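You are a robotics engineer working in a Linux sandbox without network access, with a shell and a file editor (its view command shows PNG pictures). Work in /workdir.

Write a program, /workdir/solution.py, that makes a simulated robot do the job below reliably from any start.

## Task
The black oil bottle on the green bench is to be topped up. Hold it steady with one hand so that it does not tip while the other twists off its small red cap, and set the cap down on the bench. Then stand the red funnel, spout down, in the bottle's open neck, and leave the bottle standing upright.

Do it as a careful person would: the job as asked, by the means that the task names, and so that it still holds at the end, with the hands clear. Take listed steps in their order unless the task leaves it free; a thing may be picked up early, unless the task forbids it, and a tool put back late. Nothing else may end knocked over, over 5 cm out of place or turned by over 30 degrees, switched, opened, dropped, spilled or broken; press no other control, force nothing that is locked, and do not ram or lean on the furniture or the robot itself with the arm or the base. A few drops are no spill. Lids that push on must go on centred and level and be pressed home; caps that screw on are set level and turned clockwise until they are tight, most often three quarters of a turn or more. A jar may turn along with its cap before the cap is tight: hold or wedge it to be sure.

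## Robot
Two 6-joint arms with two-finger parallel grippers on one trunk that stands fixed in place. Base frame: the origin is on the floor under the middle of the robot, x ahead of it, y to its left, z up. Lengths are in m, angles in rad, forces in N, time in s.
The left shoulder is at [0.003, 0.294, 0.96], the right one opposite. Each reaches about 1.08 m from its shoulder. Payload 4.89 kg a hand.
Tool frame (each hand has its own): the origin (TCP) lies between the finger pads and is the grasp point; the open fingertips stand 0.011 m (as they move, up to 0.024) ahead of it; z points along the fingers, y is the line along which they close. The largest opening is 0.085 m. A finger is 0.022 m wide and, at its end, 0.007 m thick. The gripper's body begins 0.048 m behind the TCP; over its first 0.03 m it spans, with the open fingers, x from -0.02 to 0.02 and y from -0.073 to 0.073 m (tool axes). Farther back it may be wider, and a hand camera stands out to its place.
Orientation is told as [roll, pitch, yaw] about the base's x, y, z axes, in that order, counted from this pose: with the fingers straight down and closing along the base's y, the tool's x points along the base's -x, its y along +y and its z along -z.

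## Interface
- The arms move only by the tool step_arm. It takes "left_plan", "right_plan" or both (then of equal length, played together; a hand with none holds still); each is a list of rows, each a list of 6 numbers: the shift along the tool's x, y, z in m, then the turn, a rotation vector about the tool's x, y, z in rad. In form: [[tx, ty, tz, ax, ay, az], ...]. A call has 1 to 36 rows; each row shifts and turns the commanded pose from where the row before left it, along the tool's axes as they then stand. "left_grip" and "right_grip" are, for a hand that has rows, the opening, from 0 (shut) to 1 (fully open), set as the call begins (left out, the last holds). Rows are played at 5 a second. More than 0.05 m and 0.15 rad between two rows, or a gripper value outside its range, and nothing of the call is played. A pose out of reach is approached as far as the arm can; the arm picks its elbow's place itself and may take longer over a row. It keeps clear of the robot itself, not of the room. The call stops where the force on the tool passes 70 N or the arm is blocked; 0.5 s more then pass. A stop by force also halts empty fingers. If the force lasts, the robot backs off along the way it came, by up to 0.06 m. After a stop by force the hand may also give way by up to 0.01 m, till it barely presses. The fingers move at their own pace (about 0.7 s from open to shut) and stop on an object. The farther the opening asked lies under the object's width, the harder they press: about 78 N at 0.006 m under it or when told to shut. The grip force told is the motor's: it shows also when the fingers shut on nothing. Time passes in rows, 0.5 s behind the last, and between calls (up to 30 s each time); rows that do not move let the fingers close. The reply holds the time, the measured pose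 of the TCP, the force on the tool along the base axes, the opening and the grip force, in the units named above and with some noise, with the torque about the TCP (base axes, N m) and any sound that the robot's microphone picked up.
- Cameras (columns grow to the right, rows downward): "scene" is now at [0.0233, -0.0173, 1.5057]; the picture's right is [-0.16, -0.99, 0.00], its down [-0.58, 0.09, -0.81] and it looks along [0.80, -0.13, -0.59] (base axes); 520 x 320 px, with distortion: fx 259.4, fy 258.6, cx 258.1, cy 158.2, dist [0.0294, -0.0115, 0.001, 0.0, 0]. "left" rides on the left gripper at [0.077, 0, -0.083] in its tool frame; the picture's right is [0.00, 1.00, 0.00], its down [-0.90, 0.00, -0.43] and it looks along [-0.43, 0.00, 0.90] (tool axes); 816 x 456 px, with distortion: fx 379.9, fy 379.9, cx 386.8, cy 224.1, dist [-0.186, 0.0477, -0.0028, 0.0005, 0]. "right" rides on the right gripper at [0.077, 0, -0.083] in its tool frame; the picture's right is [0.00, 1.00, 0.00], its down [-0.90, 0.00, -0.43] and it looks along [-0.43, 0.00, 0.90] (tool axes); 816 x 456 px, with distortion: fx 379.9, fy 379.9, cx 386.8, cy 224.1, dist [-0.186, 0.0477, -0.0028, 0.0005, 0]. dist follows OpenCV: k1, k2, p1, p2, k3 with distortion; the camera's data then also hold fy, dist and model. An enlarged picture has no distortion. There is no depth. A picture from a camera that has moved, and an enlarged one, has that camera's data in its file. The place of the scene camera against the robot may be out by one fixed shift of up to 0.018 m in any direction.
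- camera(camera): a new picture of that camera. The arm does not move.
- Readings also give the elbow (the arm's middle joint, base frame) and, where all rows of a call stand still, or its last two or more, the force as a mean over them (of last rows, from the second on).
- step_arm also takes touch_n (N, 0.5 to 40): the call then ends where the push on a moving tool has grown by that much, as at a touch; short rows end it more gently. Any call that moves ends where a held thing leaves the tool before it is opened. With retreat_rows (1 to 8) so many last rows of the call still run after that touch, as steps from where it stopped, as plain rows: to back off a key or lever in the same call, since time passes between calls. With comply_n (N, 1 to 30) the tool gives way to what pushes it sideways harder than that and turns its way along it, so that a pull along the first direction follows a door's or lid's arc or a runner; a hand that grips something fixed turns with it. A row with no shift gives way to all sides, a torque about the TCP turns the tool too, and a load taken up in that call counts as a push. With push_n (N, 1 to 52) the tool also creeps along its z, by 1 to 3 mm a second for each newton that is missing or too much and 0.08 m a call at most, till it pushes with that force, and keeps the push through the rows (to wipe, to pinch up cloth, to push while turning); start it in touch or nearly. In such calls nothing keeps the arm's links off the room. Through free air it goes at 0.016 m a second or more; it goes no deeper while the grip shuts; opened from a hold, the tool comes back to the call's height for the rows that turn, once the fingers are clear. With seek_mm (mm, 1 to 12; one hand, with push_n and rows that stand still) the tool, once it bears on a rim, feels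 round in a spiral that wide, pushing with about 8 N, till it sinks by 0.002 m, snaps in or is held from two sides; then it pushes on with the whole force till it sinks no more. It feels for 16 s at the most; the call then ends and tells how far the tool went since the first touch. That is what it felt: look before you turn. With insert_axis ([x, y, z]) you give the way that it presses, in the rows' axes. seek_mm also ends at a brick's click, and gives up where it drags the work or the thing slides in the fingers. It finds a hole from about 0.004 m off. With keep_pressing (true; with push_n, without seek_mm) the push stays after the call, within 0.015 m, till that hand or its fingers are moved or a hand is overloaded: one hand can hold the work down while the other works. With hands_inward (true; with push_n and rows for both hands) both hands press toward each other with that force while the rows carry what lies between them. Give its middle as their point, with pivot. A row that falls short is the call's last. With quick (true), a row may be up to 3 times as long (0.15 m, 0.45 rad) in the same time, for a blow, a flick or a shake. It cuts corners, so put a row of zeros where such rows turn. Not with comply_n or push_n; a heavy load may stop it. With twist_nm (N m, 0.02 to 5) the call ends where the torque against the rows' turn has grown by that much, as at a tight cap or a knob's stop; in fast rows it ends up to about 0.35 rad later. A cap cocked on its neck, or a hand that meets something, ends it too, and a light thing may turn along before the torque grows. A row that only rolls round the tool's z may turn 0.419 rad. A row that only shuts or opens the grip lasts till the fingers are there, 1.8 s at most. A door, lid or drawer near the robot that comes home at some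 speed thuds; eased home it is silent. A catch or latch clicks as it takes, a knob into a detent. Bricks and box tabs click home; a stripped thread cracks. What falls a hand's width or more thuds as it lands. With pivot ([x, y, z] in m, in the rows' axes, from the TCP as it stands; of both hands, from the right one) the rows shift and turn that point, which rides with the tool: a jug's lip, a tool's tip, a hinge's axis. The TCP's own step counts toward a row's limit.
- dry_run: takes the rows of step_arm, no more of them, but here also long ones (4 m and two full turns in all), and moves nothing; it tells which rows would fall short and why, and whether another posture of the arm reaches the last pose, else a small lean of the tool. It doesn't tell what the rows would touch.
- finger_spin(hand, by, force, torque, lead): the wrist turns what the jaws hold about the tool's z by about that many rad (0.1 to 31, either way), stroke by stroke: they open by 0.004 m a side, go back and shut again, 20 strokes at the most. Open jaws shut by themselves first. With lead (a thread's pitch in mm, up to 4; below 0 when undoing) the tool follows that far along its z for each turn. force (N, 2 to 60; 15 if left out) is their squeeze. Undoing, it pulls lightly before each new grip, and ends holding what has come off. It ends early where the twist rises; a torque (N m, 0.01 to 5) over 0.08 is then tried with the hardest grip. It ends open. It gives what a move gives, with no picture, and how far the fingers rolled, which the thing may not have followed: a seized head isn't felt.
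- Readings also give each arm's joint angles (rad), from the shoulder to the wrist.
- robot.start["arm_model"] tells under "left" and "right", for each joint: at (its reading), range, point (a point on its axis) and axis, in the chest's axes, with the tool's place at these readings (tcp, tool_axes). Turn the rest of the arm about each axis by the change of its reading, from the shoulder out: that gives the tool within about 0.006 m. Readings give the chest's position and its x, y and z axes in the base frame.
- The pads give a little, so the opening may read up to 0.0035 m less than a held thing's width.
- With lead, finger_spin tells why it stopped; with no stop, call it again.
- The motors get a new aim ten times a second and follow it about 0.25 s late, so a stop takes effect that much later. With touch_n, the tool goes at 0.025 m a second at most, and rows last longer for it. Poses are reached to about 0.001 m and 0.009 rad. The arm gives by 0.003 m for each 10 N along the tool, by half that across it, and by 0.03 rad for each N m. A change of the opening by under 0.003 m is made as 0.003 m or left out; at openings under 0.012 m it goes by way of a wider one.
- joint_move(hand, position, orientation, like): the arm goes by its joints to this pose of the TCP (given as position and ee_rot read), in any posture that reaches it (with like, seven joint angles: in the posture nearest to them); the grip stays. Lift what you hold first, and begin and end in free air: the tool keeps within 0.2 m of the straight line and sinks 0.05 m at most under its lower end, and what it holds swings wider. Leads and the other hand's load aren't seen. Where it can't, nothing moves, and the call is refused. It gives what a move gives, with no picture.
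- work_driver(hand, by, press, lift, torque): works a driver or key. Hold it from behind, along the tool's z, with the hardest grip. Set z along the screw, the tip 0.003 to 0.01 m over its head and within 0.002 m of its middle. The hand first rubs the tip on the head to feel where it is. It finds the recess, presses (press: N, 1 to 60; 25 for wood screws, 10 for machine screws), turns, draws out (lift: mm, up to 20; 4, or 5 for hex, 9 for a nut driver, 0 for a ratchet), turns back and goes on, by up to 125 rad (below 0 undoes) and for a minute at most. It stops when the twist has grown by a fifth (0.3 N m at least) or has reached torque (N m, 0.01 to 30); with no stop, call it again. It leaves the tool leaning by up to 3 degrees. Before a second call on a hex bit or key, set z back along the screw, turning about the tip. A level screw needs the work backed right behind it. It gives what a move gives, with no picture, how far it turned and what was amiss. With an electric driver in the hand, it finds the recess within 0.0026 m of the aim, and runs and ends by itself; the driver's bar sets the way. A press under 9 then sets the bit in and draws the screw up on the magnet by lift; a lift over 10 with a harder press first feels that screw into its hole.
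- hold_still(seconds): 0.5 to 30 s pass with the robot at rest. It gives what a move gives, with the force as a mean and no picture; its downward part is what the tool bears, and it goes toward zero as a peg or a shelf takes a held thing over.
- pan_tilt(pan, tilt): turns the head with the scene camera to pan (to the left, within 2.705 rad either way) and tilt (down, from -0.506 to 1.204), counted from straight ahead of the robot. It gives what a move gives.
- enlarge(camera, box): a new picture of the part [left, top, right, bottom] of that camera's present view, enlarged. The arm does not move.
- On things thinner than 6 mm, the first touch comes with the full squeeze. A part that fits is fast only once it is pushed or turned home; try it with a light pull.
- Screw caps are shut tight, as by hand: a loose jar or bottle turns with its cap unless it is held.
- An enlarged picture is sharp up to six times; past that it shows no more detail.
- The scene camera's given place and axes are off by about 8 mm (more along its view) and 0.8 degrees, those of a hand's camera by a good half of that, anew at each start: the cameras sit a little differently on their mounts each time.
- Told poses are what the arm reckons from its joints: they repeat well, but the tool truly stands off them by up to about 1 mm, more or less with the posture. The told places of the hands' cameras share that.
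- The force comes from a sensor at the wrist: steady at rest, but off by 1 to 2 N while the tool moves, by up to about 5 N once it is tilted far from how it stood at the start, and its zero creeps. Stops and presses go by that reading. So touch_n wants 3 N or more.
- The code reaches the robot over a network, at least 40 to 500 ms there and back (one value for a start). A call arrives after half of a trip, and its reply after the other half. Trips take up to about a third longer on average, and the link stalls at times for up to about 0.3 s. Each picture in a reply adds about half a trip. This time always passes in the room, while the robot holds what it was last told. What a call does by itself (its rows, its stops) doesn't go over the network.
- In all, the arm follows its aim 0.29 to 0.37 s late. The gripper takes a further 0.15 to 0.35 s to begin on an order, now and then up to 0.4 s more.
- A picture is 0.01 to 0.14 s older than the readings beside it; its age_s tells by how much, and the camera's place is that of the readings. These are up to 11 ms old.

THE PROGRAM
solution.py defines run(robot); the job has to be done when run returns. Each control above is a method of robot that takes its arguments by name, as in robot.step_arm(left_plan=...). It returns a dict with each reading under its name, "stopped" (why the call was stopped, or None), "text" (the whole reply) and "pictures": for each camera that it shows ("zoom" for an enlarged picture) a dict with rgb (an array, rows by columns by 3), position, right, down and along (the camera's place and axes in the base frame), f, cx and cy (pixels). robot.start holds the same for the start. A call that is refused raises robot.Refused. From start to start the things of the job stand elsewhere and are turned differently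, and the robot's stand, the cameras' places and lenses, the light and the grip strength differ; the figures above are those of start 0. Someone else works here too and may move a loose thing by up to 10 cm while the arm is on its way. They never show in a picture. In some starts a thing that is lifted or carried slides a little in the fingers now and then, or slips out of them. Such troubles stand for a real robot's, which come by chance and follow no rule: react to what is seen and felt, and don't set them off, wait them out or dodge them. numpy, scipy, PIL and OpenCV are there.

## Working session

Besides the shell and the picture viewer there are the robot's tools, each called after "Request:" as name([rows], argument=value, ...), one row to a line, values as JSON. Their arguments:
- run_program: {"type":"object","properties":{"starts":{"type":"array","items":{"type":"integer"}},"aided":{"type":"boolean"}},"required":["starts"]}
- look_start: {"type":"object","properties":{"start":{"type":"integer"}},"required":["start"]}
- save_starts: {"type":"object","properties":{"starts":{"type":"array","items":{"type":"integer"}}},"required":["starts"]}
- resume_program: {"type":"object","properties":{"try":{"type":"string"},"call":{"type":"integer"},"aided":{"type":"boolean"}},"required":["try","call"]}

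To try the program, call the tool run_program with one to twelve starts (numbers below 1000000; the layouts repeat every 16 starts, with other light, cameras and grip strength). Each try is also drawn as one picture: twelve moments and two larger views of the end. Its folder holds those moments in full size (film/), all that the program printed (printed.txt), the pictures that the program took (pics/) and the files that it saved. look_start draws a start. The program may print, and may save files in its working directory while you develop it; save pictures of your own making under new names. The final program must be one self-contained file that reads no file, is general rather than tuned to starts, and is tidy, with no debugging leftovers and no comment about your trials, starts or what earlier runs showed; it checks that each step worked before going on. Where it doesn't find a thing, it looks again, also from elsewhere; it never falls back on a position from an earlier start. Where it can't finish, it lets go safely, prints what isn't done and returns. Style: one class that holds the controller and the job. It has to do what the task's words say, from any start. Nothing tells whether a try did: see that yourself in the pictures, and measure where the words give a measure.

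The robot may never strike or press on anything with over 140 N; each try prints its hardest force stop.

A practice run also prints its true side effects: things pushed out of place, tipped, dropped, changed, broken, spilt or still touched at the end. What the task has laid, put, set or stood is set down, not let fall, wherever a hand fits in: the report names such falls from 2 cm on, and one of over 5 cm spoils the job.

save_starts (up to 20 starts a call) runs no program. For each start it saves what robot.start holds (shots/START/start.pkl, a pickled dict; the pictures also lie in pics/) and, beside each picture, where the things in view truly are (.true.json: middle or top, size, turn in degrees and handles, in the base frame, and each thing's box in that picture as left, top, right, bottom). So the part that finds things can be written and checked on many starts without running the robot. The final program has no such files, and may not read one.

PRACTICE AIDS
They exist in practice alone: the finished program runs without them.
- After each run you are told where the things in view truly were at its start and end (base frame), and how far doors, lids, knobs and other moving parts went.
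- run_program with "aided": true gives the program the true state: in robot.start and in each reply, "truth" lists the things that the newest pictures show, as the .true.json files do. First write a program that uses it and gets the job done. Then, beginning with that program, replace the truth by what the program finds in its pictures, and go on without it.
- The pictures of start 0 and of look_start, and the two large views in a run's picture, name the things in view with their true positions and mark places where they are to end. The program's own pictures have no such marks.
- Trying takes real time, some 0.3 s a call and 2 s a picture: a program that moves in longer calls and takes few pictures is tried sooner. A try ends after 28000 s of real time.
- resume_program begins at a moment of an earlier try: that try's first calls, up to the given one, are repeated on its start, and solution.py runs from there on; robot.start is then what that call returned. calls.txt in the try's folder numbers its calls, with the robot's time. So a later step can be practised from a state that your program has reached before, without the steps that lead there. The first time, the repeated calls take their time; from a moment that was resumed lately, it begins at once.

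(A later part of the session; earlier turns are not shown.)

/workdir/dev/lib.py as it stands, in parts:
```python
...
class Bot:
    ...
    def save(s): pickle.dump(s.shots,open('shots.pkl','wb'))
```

Request:
run_program(starts=[220,221,222,223,224,225,226,227,228,229,230,231])

```text
start 220: the program ran to its end; ended at 192 s after 112 calls; force stops 0; side effects: none; picture: runs/061_start220/film.png
truly, at the start (base frame, m): way oil bottle middle [0.868, 0.068, 0.961], turned 170.0 degrees; funnel middle [0.822, -0.076, 0.912], turned -52.0 degrees
truly, at the end (base frame, m): way oil bottle middle [0.787, 0.108, 0.961], turned -164.0 degrees; funnel middle [0.778, 0.112, 1.078], turned 151.0 degrees
truly, parts that move: tapping fixture clamp arm turns from 0 (shut) to 85 (open) degrees: 85 at the start, 85 to 85 on the way, 85 at the end; tapping fixture toggle clamp turns from 0 (shut) to 85 (open) degrees: 85 at the start, 85 to 85 on the way, 85 at the end; tapping slide slides from 0 (shut) to 63 (open) mm: 0 at the start, 0 to 0 on the way, 0 at the end
Done: the cap is on the bench and the funnel stands in the upright bottle.

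start 221: the program ran to its end; ended at 182 s after 104 calls; force stops 0; side effects: none; picture: runs/061_start221/film.png
truly, at the start (base frame, m): way oil bottle middle [0.829, 0.052, 0.961], turned -113.0 degrees; funnel middle [0.9, -0.222, 0.912], turned -97.0 degrees
truly, at the end (base frame, m): way oil bottle middle [0.778, 0.094, 0.961], turned -111.0 degrees; funnel middle [0.768, 0.092, 1.077], turned -172.0 degrees
truly, parts that move: tapping fixture toggle clamp turns from 0 (shut) to 85 (open) degrees: 85 at the start, 85 to 85 on the way, 85 at the end; tapping fixture clamp arm turns from 0 (shut) to 85 (open) degrees: 85 at the start, 85 to 85 on the way, 85 at the end
Done: the cap is on the bench and the funnel stands in the upright bottle.

start 222: the program ran to its end; ended at 206 s after 118 calls; force stops 0; side effects: none; picture: runs/061_start222/film.png
truly, at the start (base frame, m): way oil bottle middle [0.785, 0.316, 0.961], turned 83.0 degrees; funnel middle [0.822, -0.121, 0.912], turned -12.0 degrees
truly, at the end (base frame, m): way oil bottle middle [0.821, 0.236, 0.961], turned 64.0 degrees; funnel middle [0.823, 0.246, 1.079], turned 78.0 degrees
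Done: the cap is on the bench and the funnel stands in the upright bottle.

start 223: the program ran to its end; ended at 180 s after 110 calls; force stops 0; side effects: none; picture: runs/061_start223/film.png
truly, at the start (base frame, m): way oil bottle middle [0.769, 0.306, 0.961], turned -123.0 degrees; funnel middle [0.839, -0.296, 0.912], turned -76.0 degrees
truly, at the end (base frame, m): way oil bottle middle [0.769, 0.306, 0.961], turned -123.0 degrees; funnel middle [0.765, 0.316, 1.078], turned 111.0 degrees
Done: the cap is on the bench and the funnel stands in the upright bottle.

start 224: the program ran to its end; ended at 156 s after 95 calls; force stops 0; side effects: none; picture: runs/061_start224/film.png
truly, at the start (base frame, m): way oil bottle middle [0.859, 0.113, 0.961], turned -140.0 degrees; funnel middle [0.856, -0.252, 0.912], turned 109.0 degrees
truly, at the end (base frame, m): way oil bottle middle [0.799, 0.134, 0.961], turned -139.0 degrees; funnel middle [0.808, 0.129, 1.077], turned -32.0 degrees
Done: the cap is on the bench and the funnel stands in the upright bottle.

start 225: the program ran to its end; ended at 179 s after 110 calls; force stops 0; side effects: none; picture: runs/061_start225/film.png
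truly, at the start (base frame, m): way oil bottle middle [0.769, 0.174, 0.961], turned -153.0 degrees; funnel middle [0.84, -0.201, 0.912], turned -94.0 degrees; lid middle [0.769, 0.174, 1.065], turned -153.0 degrees
truly, at the end (base frame, m): way oil bottle middle [0.769, 0.173, 0.961], turned -154.0 degrees; funnel middle [0.759, 0.172, 1.077], turned -175.0 degrees
Done: the cap is on the bench and the funnel stands in the upright bottle.

start 226: the program ran to its end; ended at 221 s after 119 calls; force stops 0; side effects: none; picture: runs/061_start226/film.png
truly, at the start (base frame, m): way oil bottle middle [0.835, 0.134, 0.961], turned 179.0 degrees; funnel middle [0.769, -0.233, 0.912], turned 58.0 degrees
truly, at the end (base frame, m): way oil bottle middle [0.805, 0.155, 0.961], turned -168.0 degrees; funnel middle [0.814, 0.158, 1.077], turned 14.0 degrees
truly, parts that move: tapping slide slides from 0 (shut) to 63 (open) mm: 0 at the start, 0 to 0 on the way, 0 at the end; tapping crank turns from 0 (shut) to 360 (open) degrees: 0 at the start, 0 to 0 on the way, 0 at the end
Done: the cap is on the bench and the funnel stands in the upright bottle.

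start 227: the program ran to its end; ended at 176 s after 111 calls; force stops 0; side effects: none; picture: runs/061_start227/film.png
truly, at the start (base frame, m): way oil bottle middle [0.95, 0.07, 0.961], turned -135.0 degrees; funnel middle [0.842, -0.092, 0.912], turned 171.0 degrees
truly, at the end (base frame, m): way oil bottle middle [0.821, 0.189, 0.961], turned -123.0 degrees; funnel middle [0.82, 0.179, 1.077], turned -92.0 degrees
truly, parts that move: tapping fixture clamp arm turns from 0 (shut) to 85 (open) degrees: 85 at the start, 85 to 85 on the way, 85 at the end; tapping fixture toggle clamp turns from 0 (shut) to 85 (open) degrees: 85 at the start, 85 to 85 on the way, 85 at the end; tapping slide slides from 0 (shut) to 63 (open) mm: 0 at the start, 0 to 0 on the way, 0 at the end
Done: the cap is on the bench and the funnel stands in the upright bottle.

start 228: the program ran to its end; ended at 190 s after 111 calls; force stops 0; side effects: none; picture: runs/061_start228/film.png
truly, at the start (base frame, m): way oil bottle middle [0.808, 0.342, 0.961], turned -85.0 degrees; funnel middle [0.739, -0.12, 0.912], turned -122.0 degrees
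truly, at the end (base frame, m): way oil bottle middle [0.755, 0.304, 0.961], turned -110.0 degrees; funnel middle [0.745, 0.301, 1.078], turned -161.0 degrees
Done: the cap is on the bench and the funnel stands in the upright bottle.

start 229: the program ran to its end; ended at 237 s after 165 calls; force stops 0; side effects: none; picture: runs/061_start229/film.png
truly, at the start (base frame, m): way oil bottle middle [0.857, 0.298, 0.961], turned 128.0 degrees; funnel middle [0.792, -0.041, 0.912], turned 98.0 degrees
truly, at the end (base frame, m): way oil bottle middle [0.775, 0.234, 0.961], turned -165.0 degrees; funnel middle [0.785, 0.233, 1.078], turned -5.0 degrees
Done: the cap is on the bench and the funnel stands in the upright bottle.

start 230: the program ran to its end; ended at 169 s after 89 calls; force stops 0; side effects: none; picture: runs/061_start230/film.png
truly, at the start (base frame, m): way oil bottle middle [0.771, 0.233, 0.961], turned 15.0 degrees; funnel middle [0.831, -0.177, 0.912], turned -128.0 degrees
truly, at the end (base frame, m): way oil bottle middle [0.77, 0.233, 0.961], turned 15.0 degrees; funnel middle [0.762, 0.228, 1.077], turned -148.0 degrees
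Done: the cap is on the bench and the funnel stands in the upright bottle.

start 231: the program ran to its end; ended at 276 s after 135 calls; force stops 0; side effects: none; picture: runs/061_start231/film.png
truly, at the start (base frame, m): way oil bottle middle [0.879, 0.368, 0.961], turned 21.0 degrees; funnel middle [0.824, -0.22, 0.912], turned 157.0 degrees
truly, at the end (base frame, m): way oil bottle middle [0.79, 0.267, 0.961], turned 18.0 degrees; funnel middle [0.798, 0.262, 1.077], turned -26.0 degrees
truly, parts that move: marker power switch turns from 0 (shut) to 90 (open) degrees: 0 at the start, 0 to 0 on the way, 0 at the end; marker start button slides from 0 (shut) to 3 (open) mm: -0 at the start, -0 to -0 on the way, -0 at the end; marker head slides from 0 (shut) to 95 (open) mm: 0 at the start, 0 to 0 on the way, 0 at the end; tapping fixture toggle clamp turns from 0 (shut) to 85 (open) degrees: 85 at the start, 85 to 85 on the way, 85 at the end; tapping fixture clamp arm turns from 0 (shut) to 85 (open) degrees: 85 at the start, 85 to 85 on the way, 85 at the end
Done: the cap is on the bench and the funnel stands in the upright bottle.
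```

```bash
cd /workdir && python3 - <<'E'
from PIL import Image
ims=[Image.open(f'runs/061_start{n}/film.png').convert('RGB').crop((0,603,640,1000)) for n in range(220,232)]
W,H=ims[0].size
sheet=Image.new('RGB',(W*3,H*4))
for i,im in enumerate(ims): sheet.paste(im,((i%3)*W,(i//3)*H))
sheet.save('/tmp/end061.png')
E
for n in 220 221 222 223 224 225 226 227 228 229 230 231; do echo -n "$n: "; awk '{c=substr($4,1,1); if($4=="step_arm")c="."; if($4=="camera")c="c"; if($4=="dry_run")c="d"; if($4=="finger_spin")c="[SPIN]"; if($4=="joint_move")c="[J]"; printf "%s",c}' runs/061_start$n/calls.txt; echo; done; ls runs/061_start229/pics | tr '\n' ' '; head -3 runs/061_start229/calls.txt
```

```text
220: d.d.[J]d.ccccd.cc.cc.cc.........d.ccd.cc.cc.cc...d.c.c.[SPIN].d.......cd.d.ccd.c.c.c...d.c.d.d.cd.c..c..........d..d.cc
221: d.d.[J]d.ccccd.cc.cc.cc.........d.c.c.[SPIN].d.......cd.d.ccd.c.cd.ccd.c.c.c...d.c.d.d.cd.c..c..........d..d.cc
222: d.d.[J]d.ccccd.cc.cc.cc.........d.ccd.cc.cc.cc...d.c.c.[SPIN].d.......cd.d.ccd.cd.ccd.c.c.c...d.c.d.d.cd.c..c..........d.d.cc
223: d.d.[J]d.ccccd.cc.cc.cc...d.c.c.[SPIN].d.......cd.d.ccd.c.c.c...d.c...d.d.ccd.c.c.c...d.c.d.d.cd.c..c..........d.d.cc
224: d.d.[J]d.ccccd.cc.cc.cc.........d.c.c.[SPIN].d.......cd.d.ccd.c.c.c...d.c.d.d.cd.c..c..........d..d.cc
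225: d.d.[J]d.ccccd.cc.cc.cc...d.c.c.[SPIN].d......d.d.ccdd.c.c.c....d.....cd.ccd.c.c.c...d.c.d.d.cd.c..c..........d..d.cc
226: d.d.[J]d.ccccd.cc.cc.cc.........d.ccd.cc.cc.cc...d.c.c.[SPIN].d.......cd.d.ccd.cd.ccd.c.c.c...d.c.d.d.cd.c..c..........d..d.cc
227: d.d.[J]d.ccccd.cc.cc.cc.........d.ccd.cc.cc.cc...d.c.c.[SPIN].d.......cd.d.ccd.c.c.c...d.c.d.d.cd.c..c..........d.d.cc
228: d.d.[J]d.ccccd.cc.cc.cc.........d.ccd.cc.cc.cc...d.c.c.[SPIN].d.......cd.d.ccd.c.c.c...d.c.d.d.cd.c..c..........d.d.cc
229: d.d.[J]d.ccccd.cc.cc.cc.........d.ccd.cc.cc.cc.........d.ccd.cc.cc.cc.........d.ccd.cc.cc.cc...d.c.c.[SPIN].d.......cd.d.ccd.cd.ccd.c.c.c...d.c.d.d.cd.c..c..........d..d.cc
230: d.d.[J]d.ccccd.cc.cc.cc...d.c.c.[SPIN].d.......cd.d.ccd.c.c.c...d.c.d.d.cd.c..c..........d..d.cc
231: d.d.[J]d.ccccd.cc.cc.cc.........d.ccd.cc.cc.cc...d.c.c.[SPIN].d.......cd.d.ccd.c.c.c...d.c.d...d.d.ccd.c.c.c...d.c.d.d.cd.c..c..........d.d.cc
000_left.json 000_left.png 000_right.json 000_right.png 000_scene.json 000_scene.png 010_left.json 010_left.png 011_right.json 011_right.png 012_left.json 012_left.png 013_right.json 013_right.png 017_left.json 017_left.png 018_right.json 018_right.png 020_left.json 020_left.png 021_right.json 021_right.png 023_left.json 023_left.png 024_right.json 024_right.png 039_left.json 039_left.png 040_right.json 040_right.png 044_left.json 044_left.png 045_right.json 045_right.png 047_left.json 047_left.png 048_right.json 048_right.png 051_left.json 051_left.png 052_right.json 052_right.png 066_left.json 066_left.png 067_right.json 067_right.png 071_left.json 071_left.png 072_right.json 072_right.png 074_left.json 074_left.png 075_right.json 075_right.png 078_left.json 078_left.png 079_right.json 079_right.png 094_left.json 094_left.png 095_right.json 095_right.png 099_left.json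 099_left.png 100_right.json 100_right.png 102_left.json 102_left.png 103_right.json 103_right.png 105_left.json 105_left.png 106_right.json 106_right.png 113_left.json 113_left.png 116_left.json 116_left.png 131_left.json 131_left.png 137_left.json 137_left.png 138_right.json 138_right.png 141_right.json 141_right.png 145_left.json 145_left.png 146_right.json 146_right.png 149_right.json 149_right.png 151_right.json 151_right.png 154_right.json 154_right.png 160_left.json 160_left.png 167_left.json 167_left.png 170_left.json 170_left.png 173_left.json 173_left.png 191_left.json 191_left.png 192_right.json 192_right.png 1 0.1 s dry_run
2 1.9 s step_arm
3 1.9 s dry_run
```

View /tmp/end061.png

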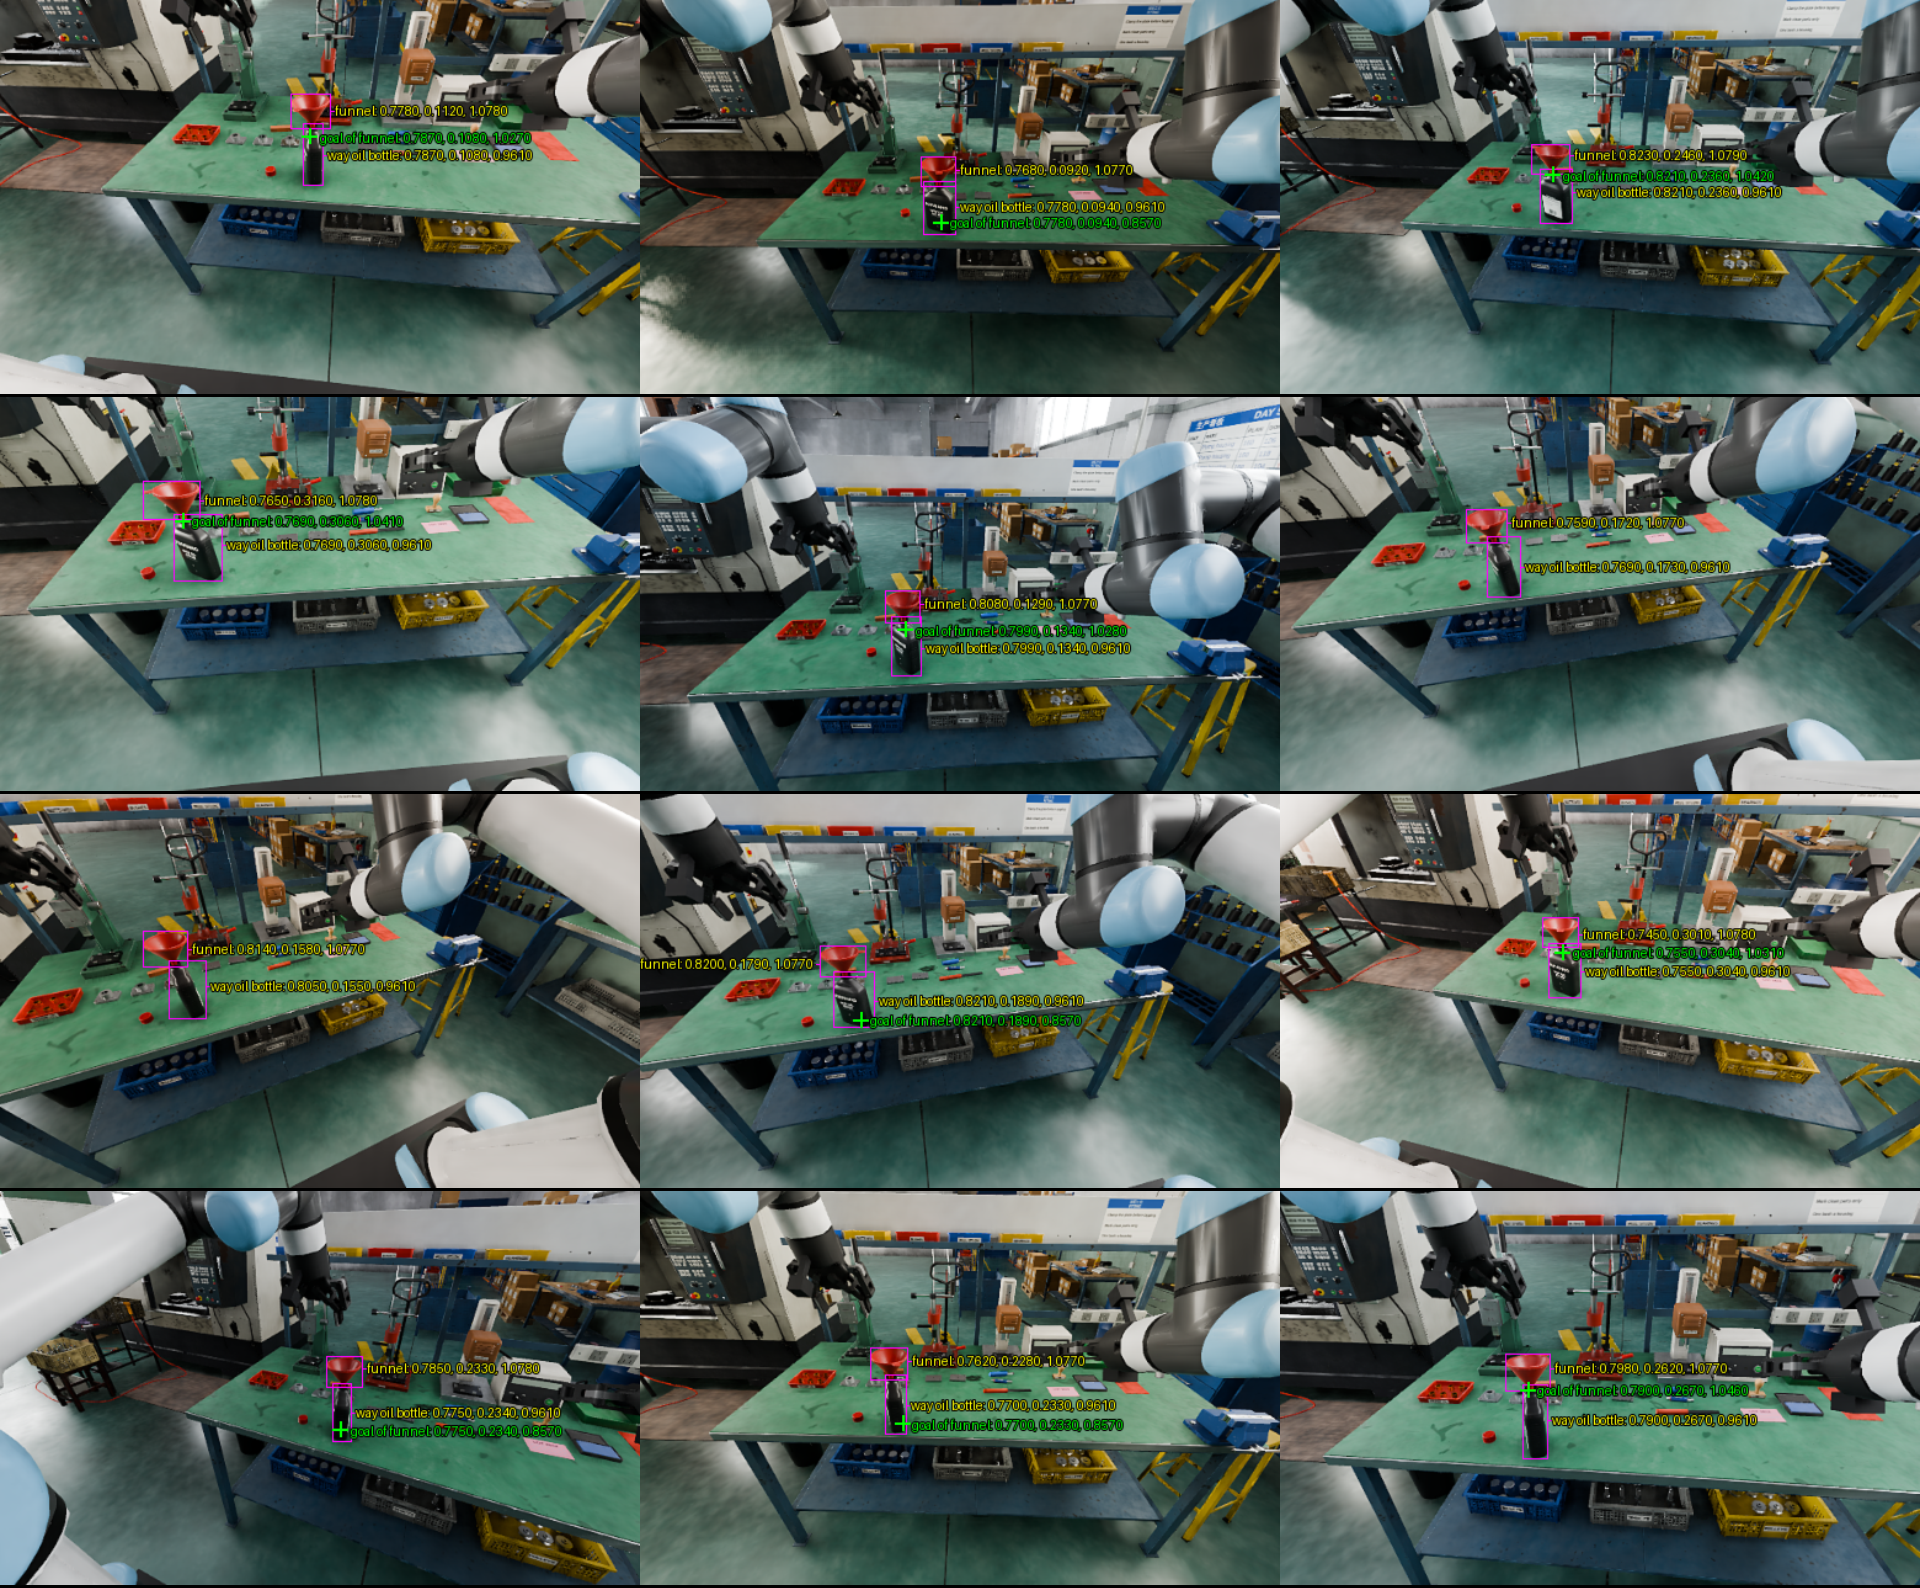

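View /workdir/runs/061_start229/film.png

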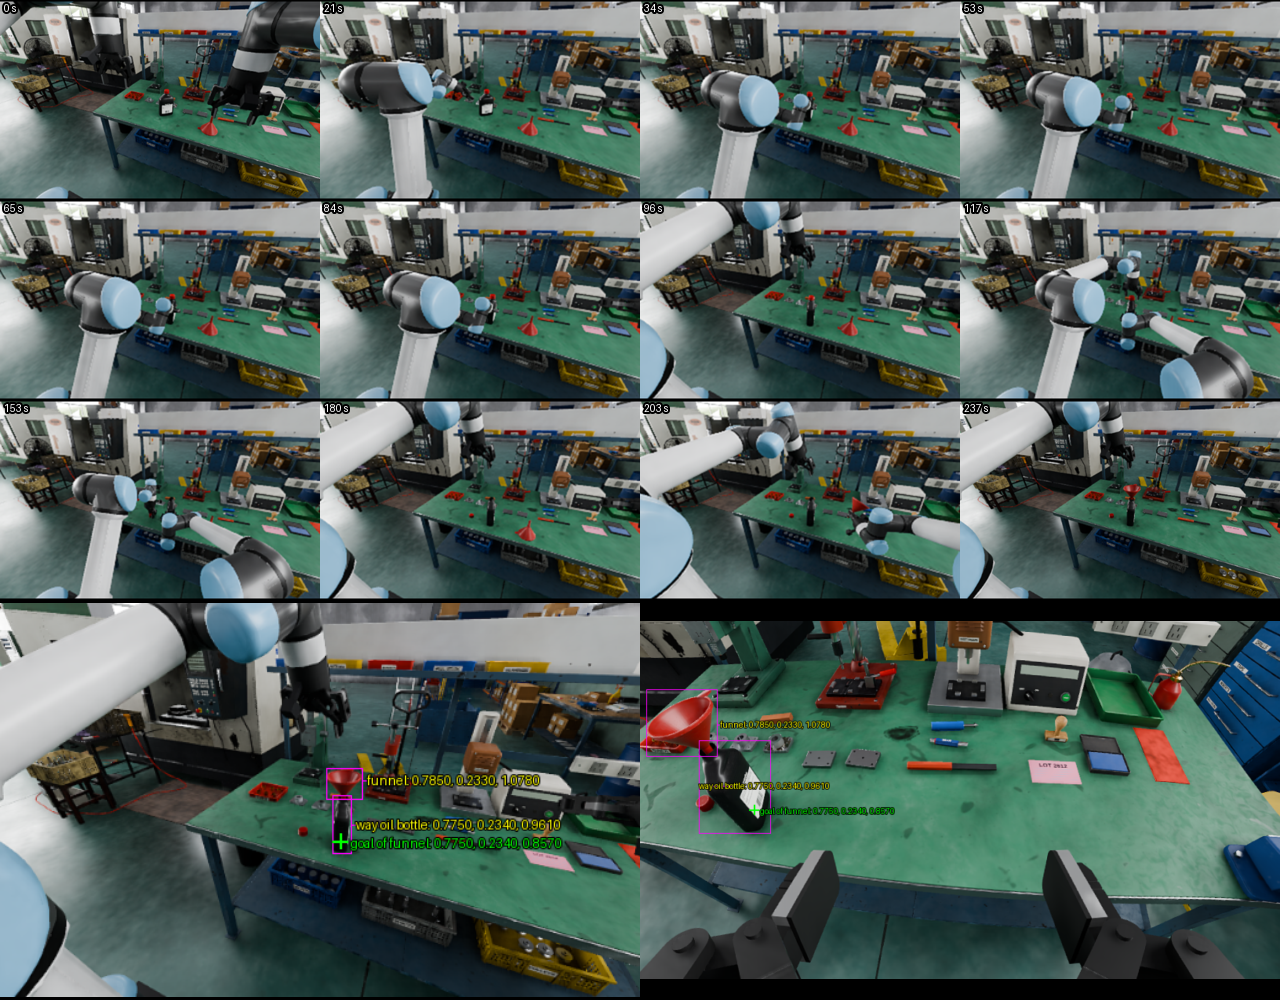

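View /workdir/runs/061_start231/film.png

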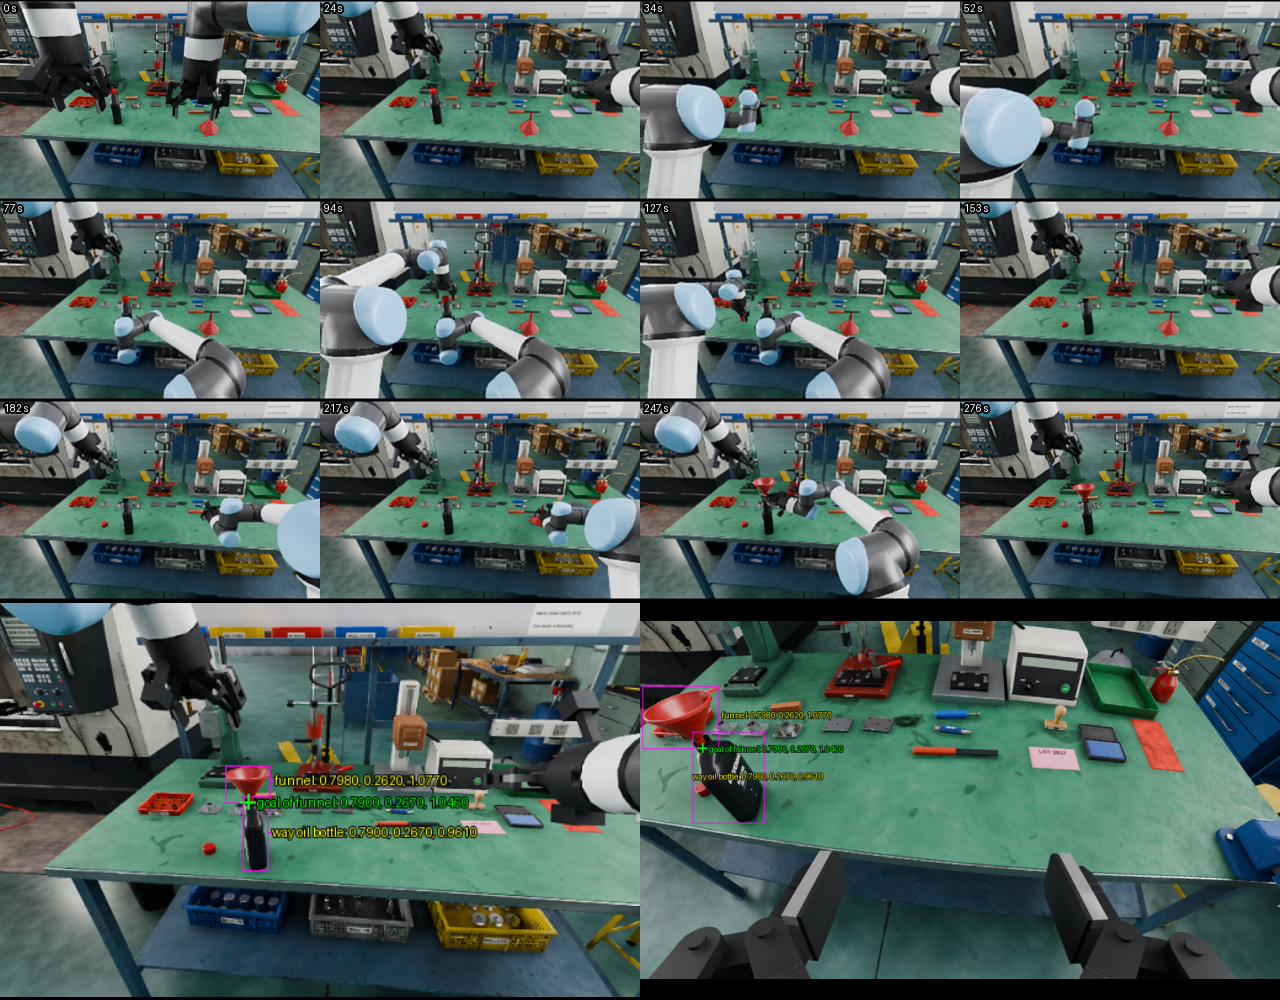

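```bash
cd /workdir && python3 - <<'E'
from PIL import Image, ImageDraw
import glob,os
def pics(n):
    fs=sorted(f for f in glob.glob(f'runs/061_start{n}/pics/*.png') if not os.path.basename(f).startswith('000'))
    seq=[l.split()[3] for l in open(f'runs/061_start{n}/calls.txt')]
    spin=seq.index('finger_spin'); before=seq[:spin].count('camera')
    return fs[before:]
rows=[]
for n,idx in ((223,(2,5,6,8)),(225,(0,1,4,5)),(231,(2,5,6,8))):
    p=pics(n); row=[]
    for i in idx:
        im=Image.open(p[i]).convert('RGB').resize((490,274)); ImageDraw.Draw(im).text((4,4),f'{n} {os.path.basename(p[i])}',fill='yellow'); row.append(im)
    rows.append(row)
sheet=Image.new('RGB',(490*4,274*3))
for r,row in enumerate(rows):
    for c,im in enumerate(row): sheet.paste(im,(c*490,r*274))
sheet.save('/tmp/slips.png')
E
cmp solution.py runs/061_start231/solution.py && echo same; grep -n "#" solution.py | head -20
```

```text
same
25:# The left arm; the right one is its mirror image.
33:# Palm, body, camera and wrist as boxes (lowest and highest corner) in the tool frame.
39:# Edges of a finger pad (start, end, brighter side), with y counted from the pad's face.
336:    # ---- The job ----
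542:    # ---- Handling ----
608:    # ---- Planning ----
825:    # ---- Moving ----
949:    # ---- Seeing ----
```

View /tmp/slips.png

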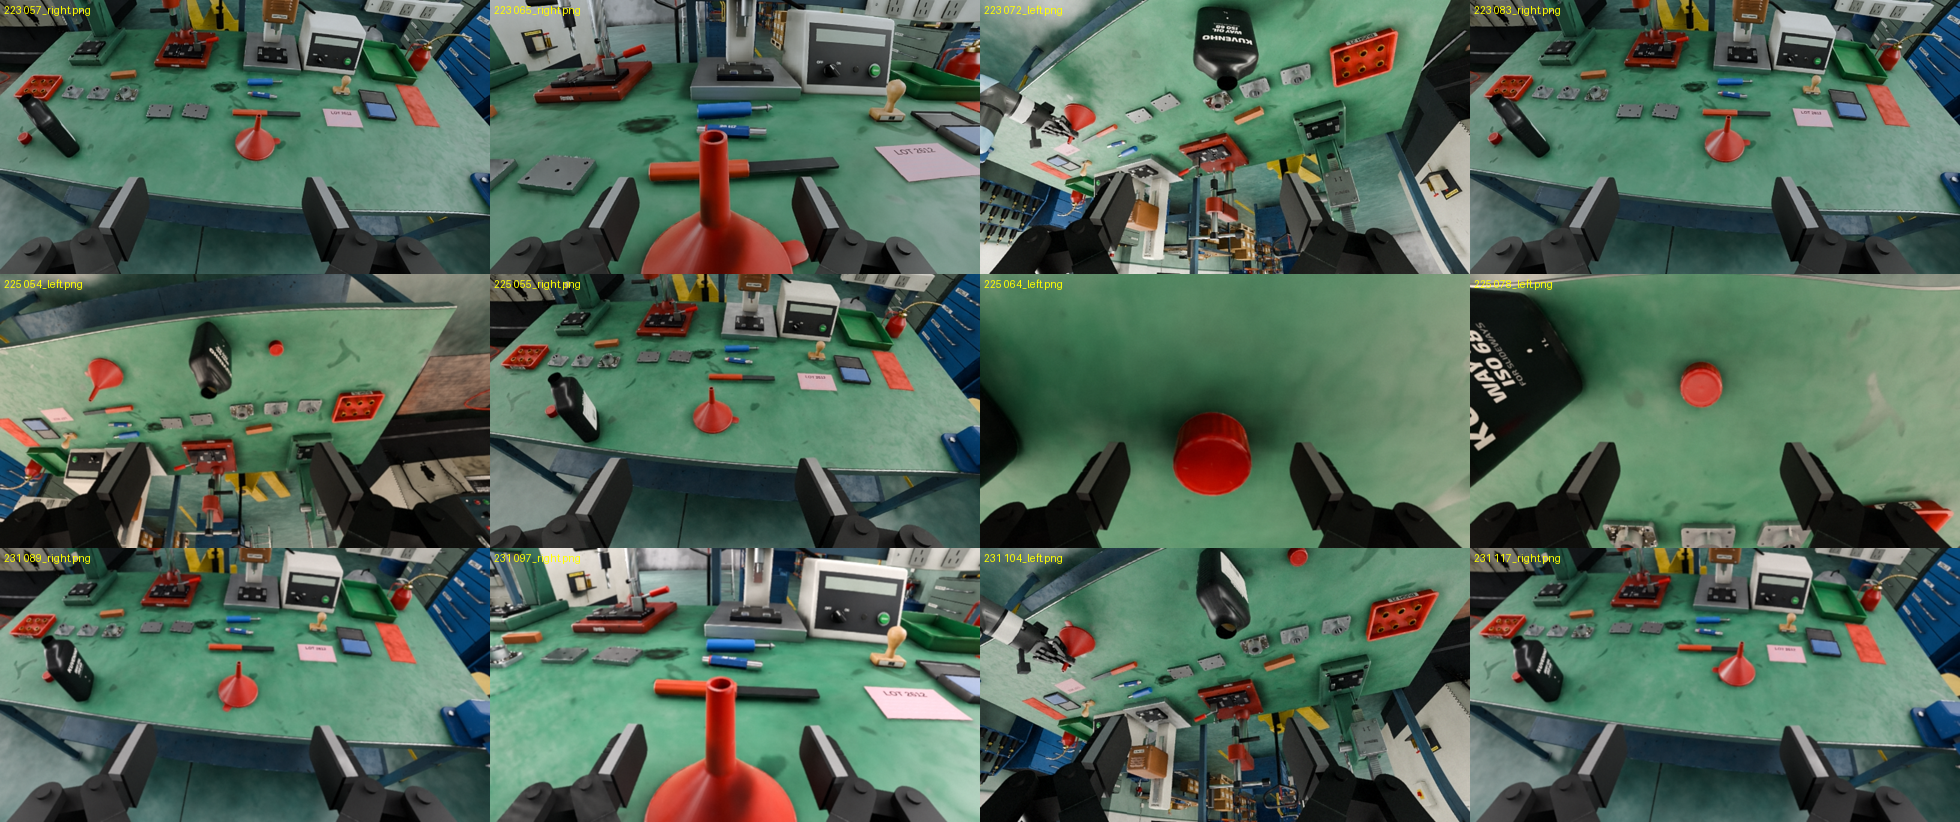

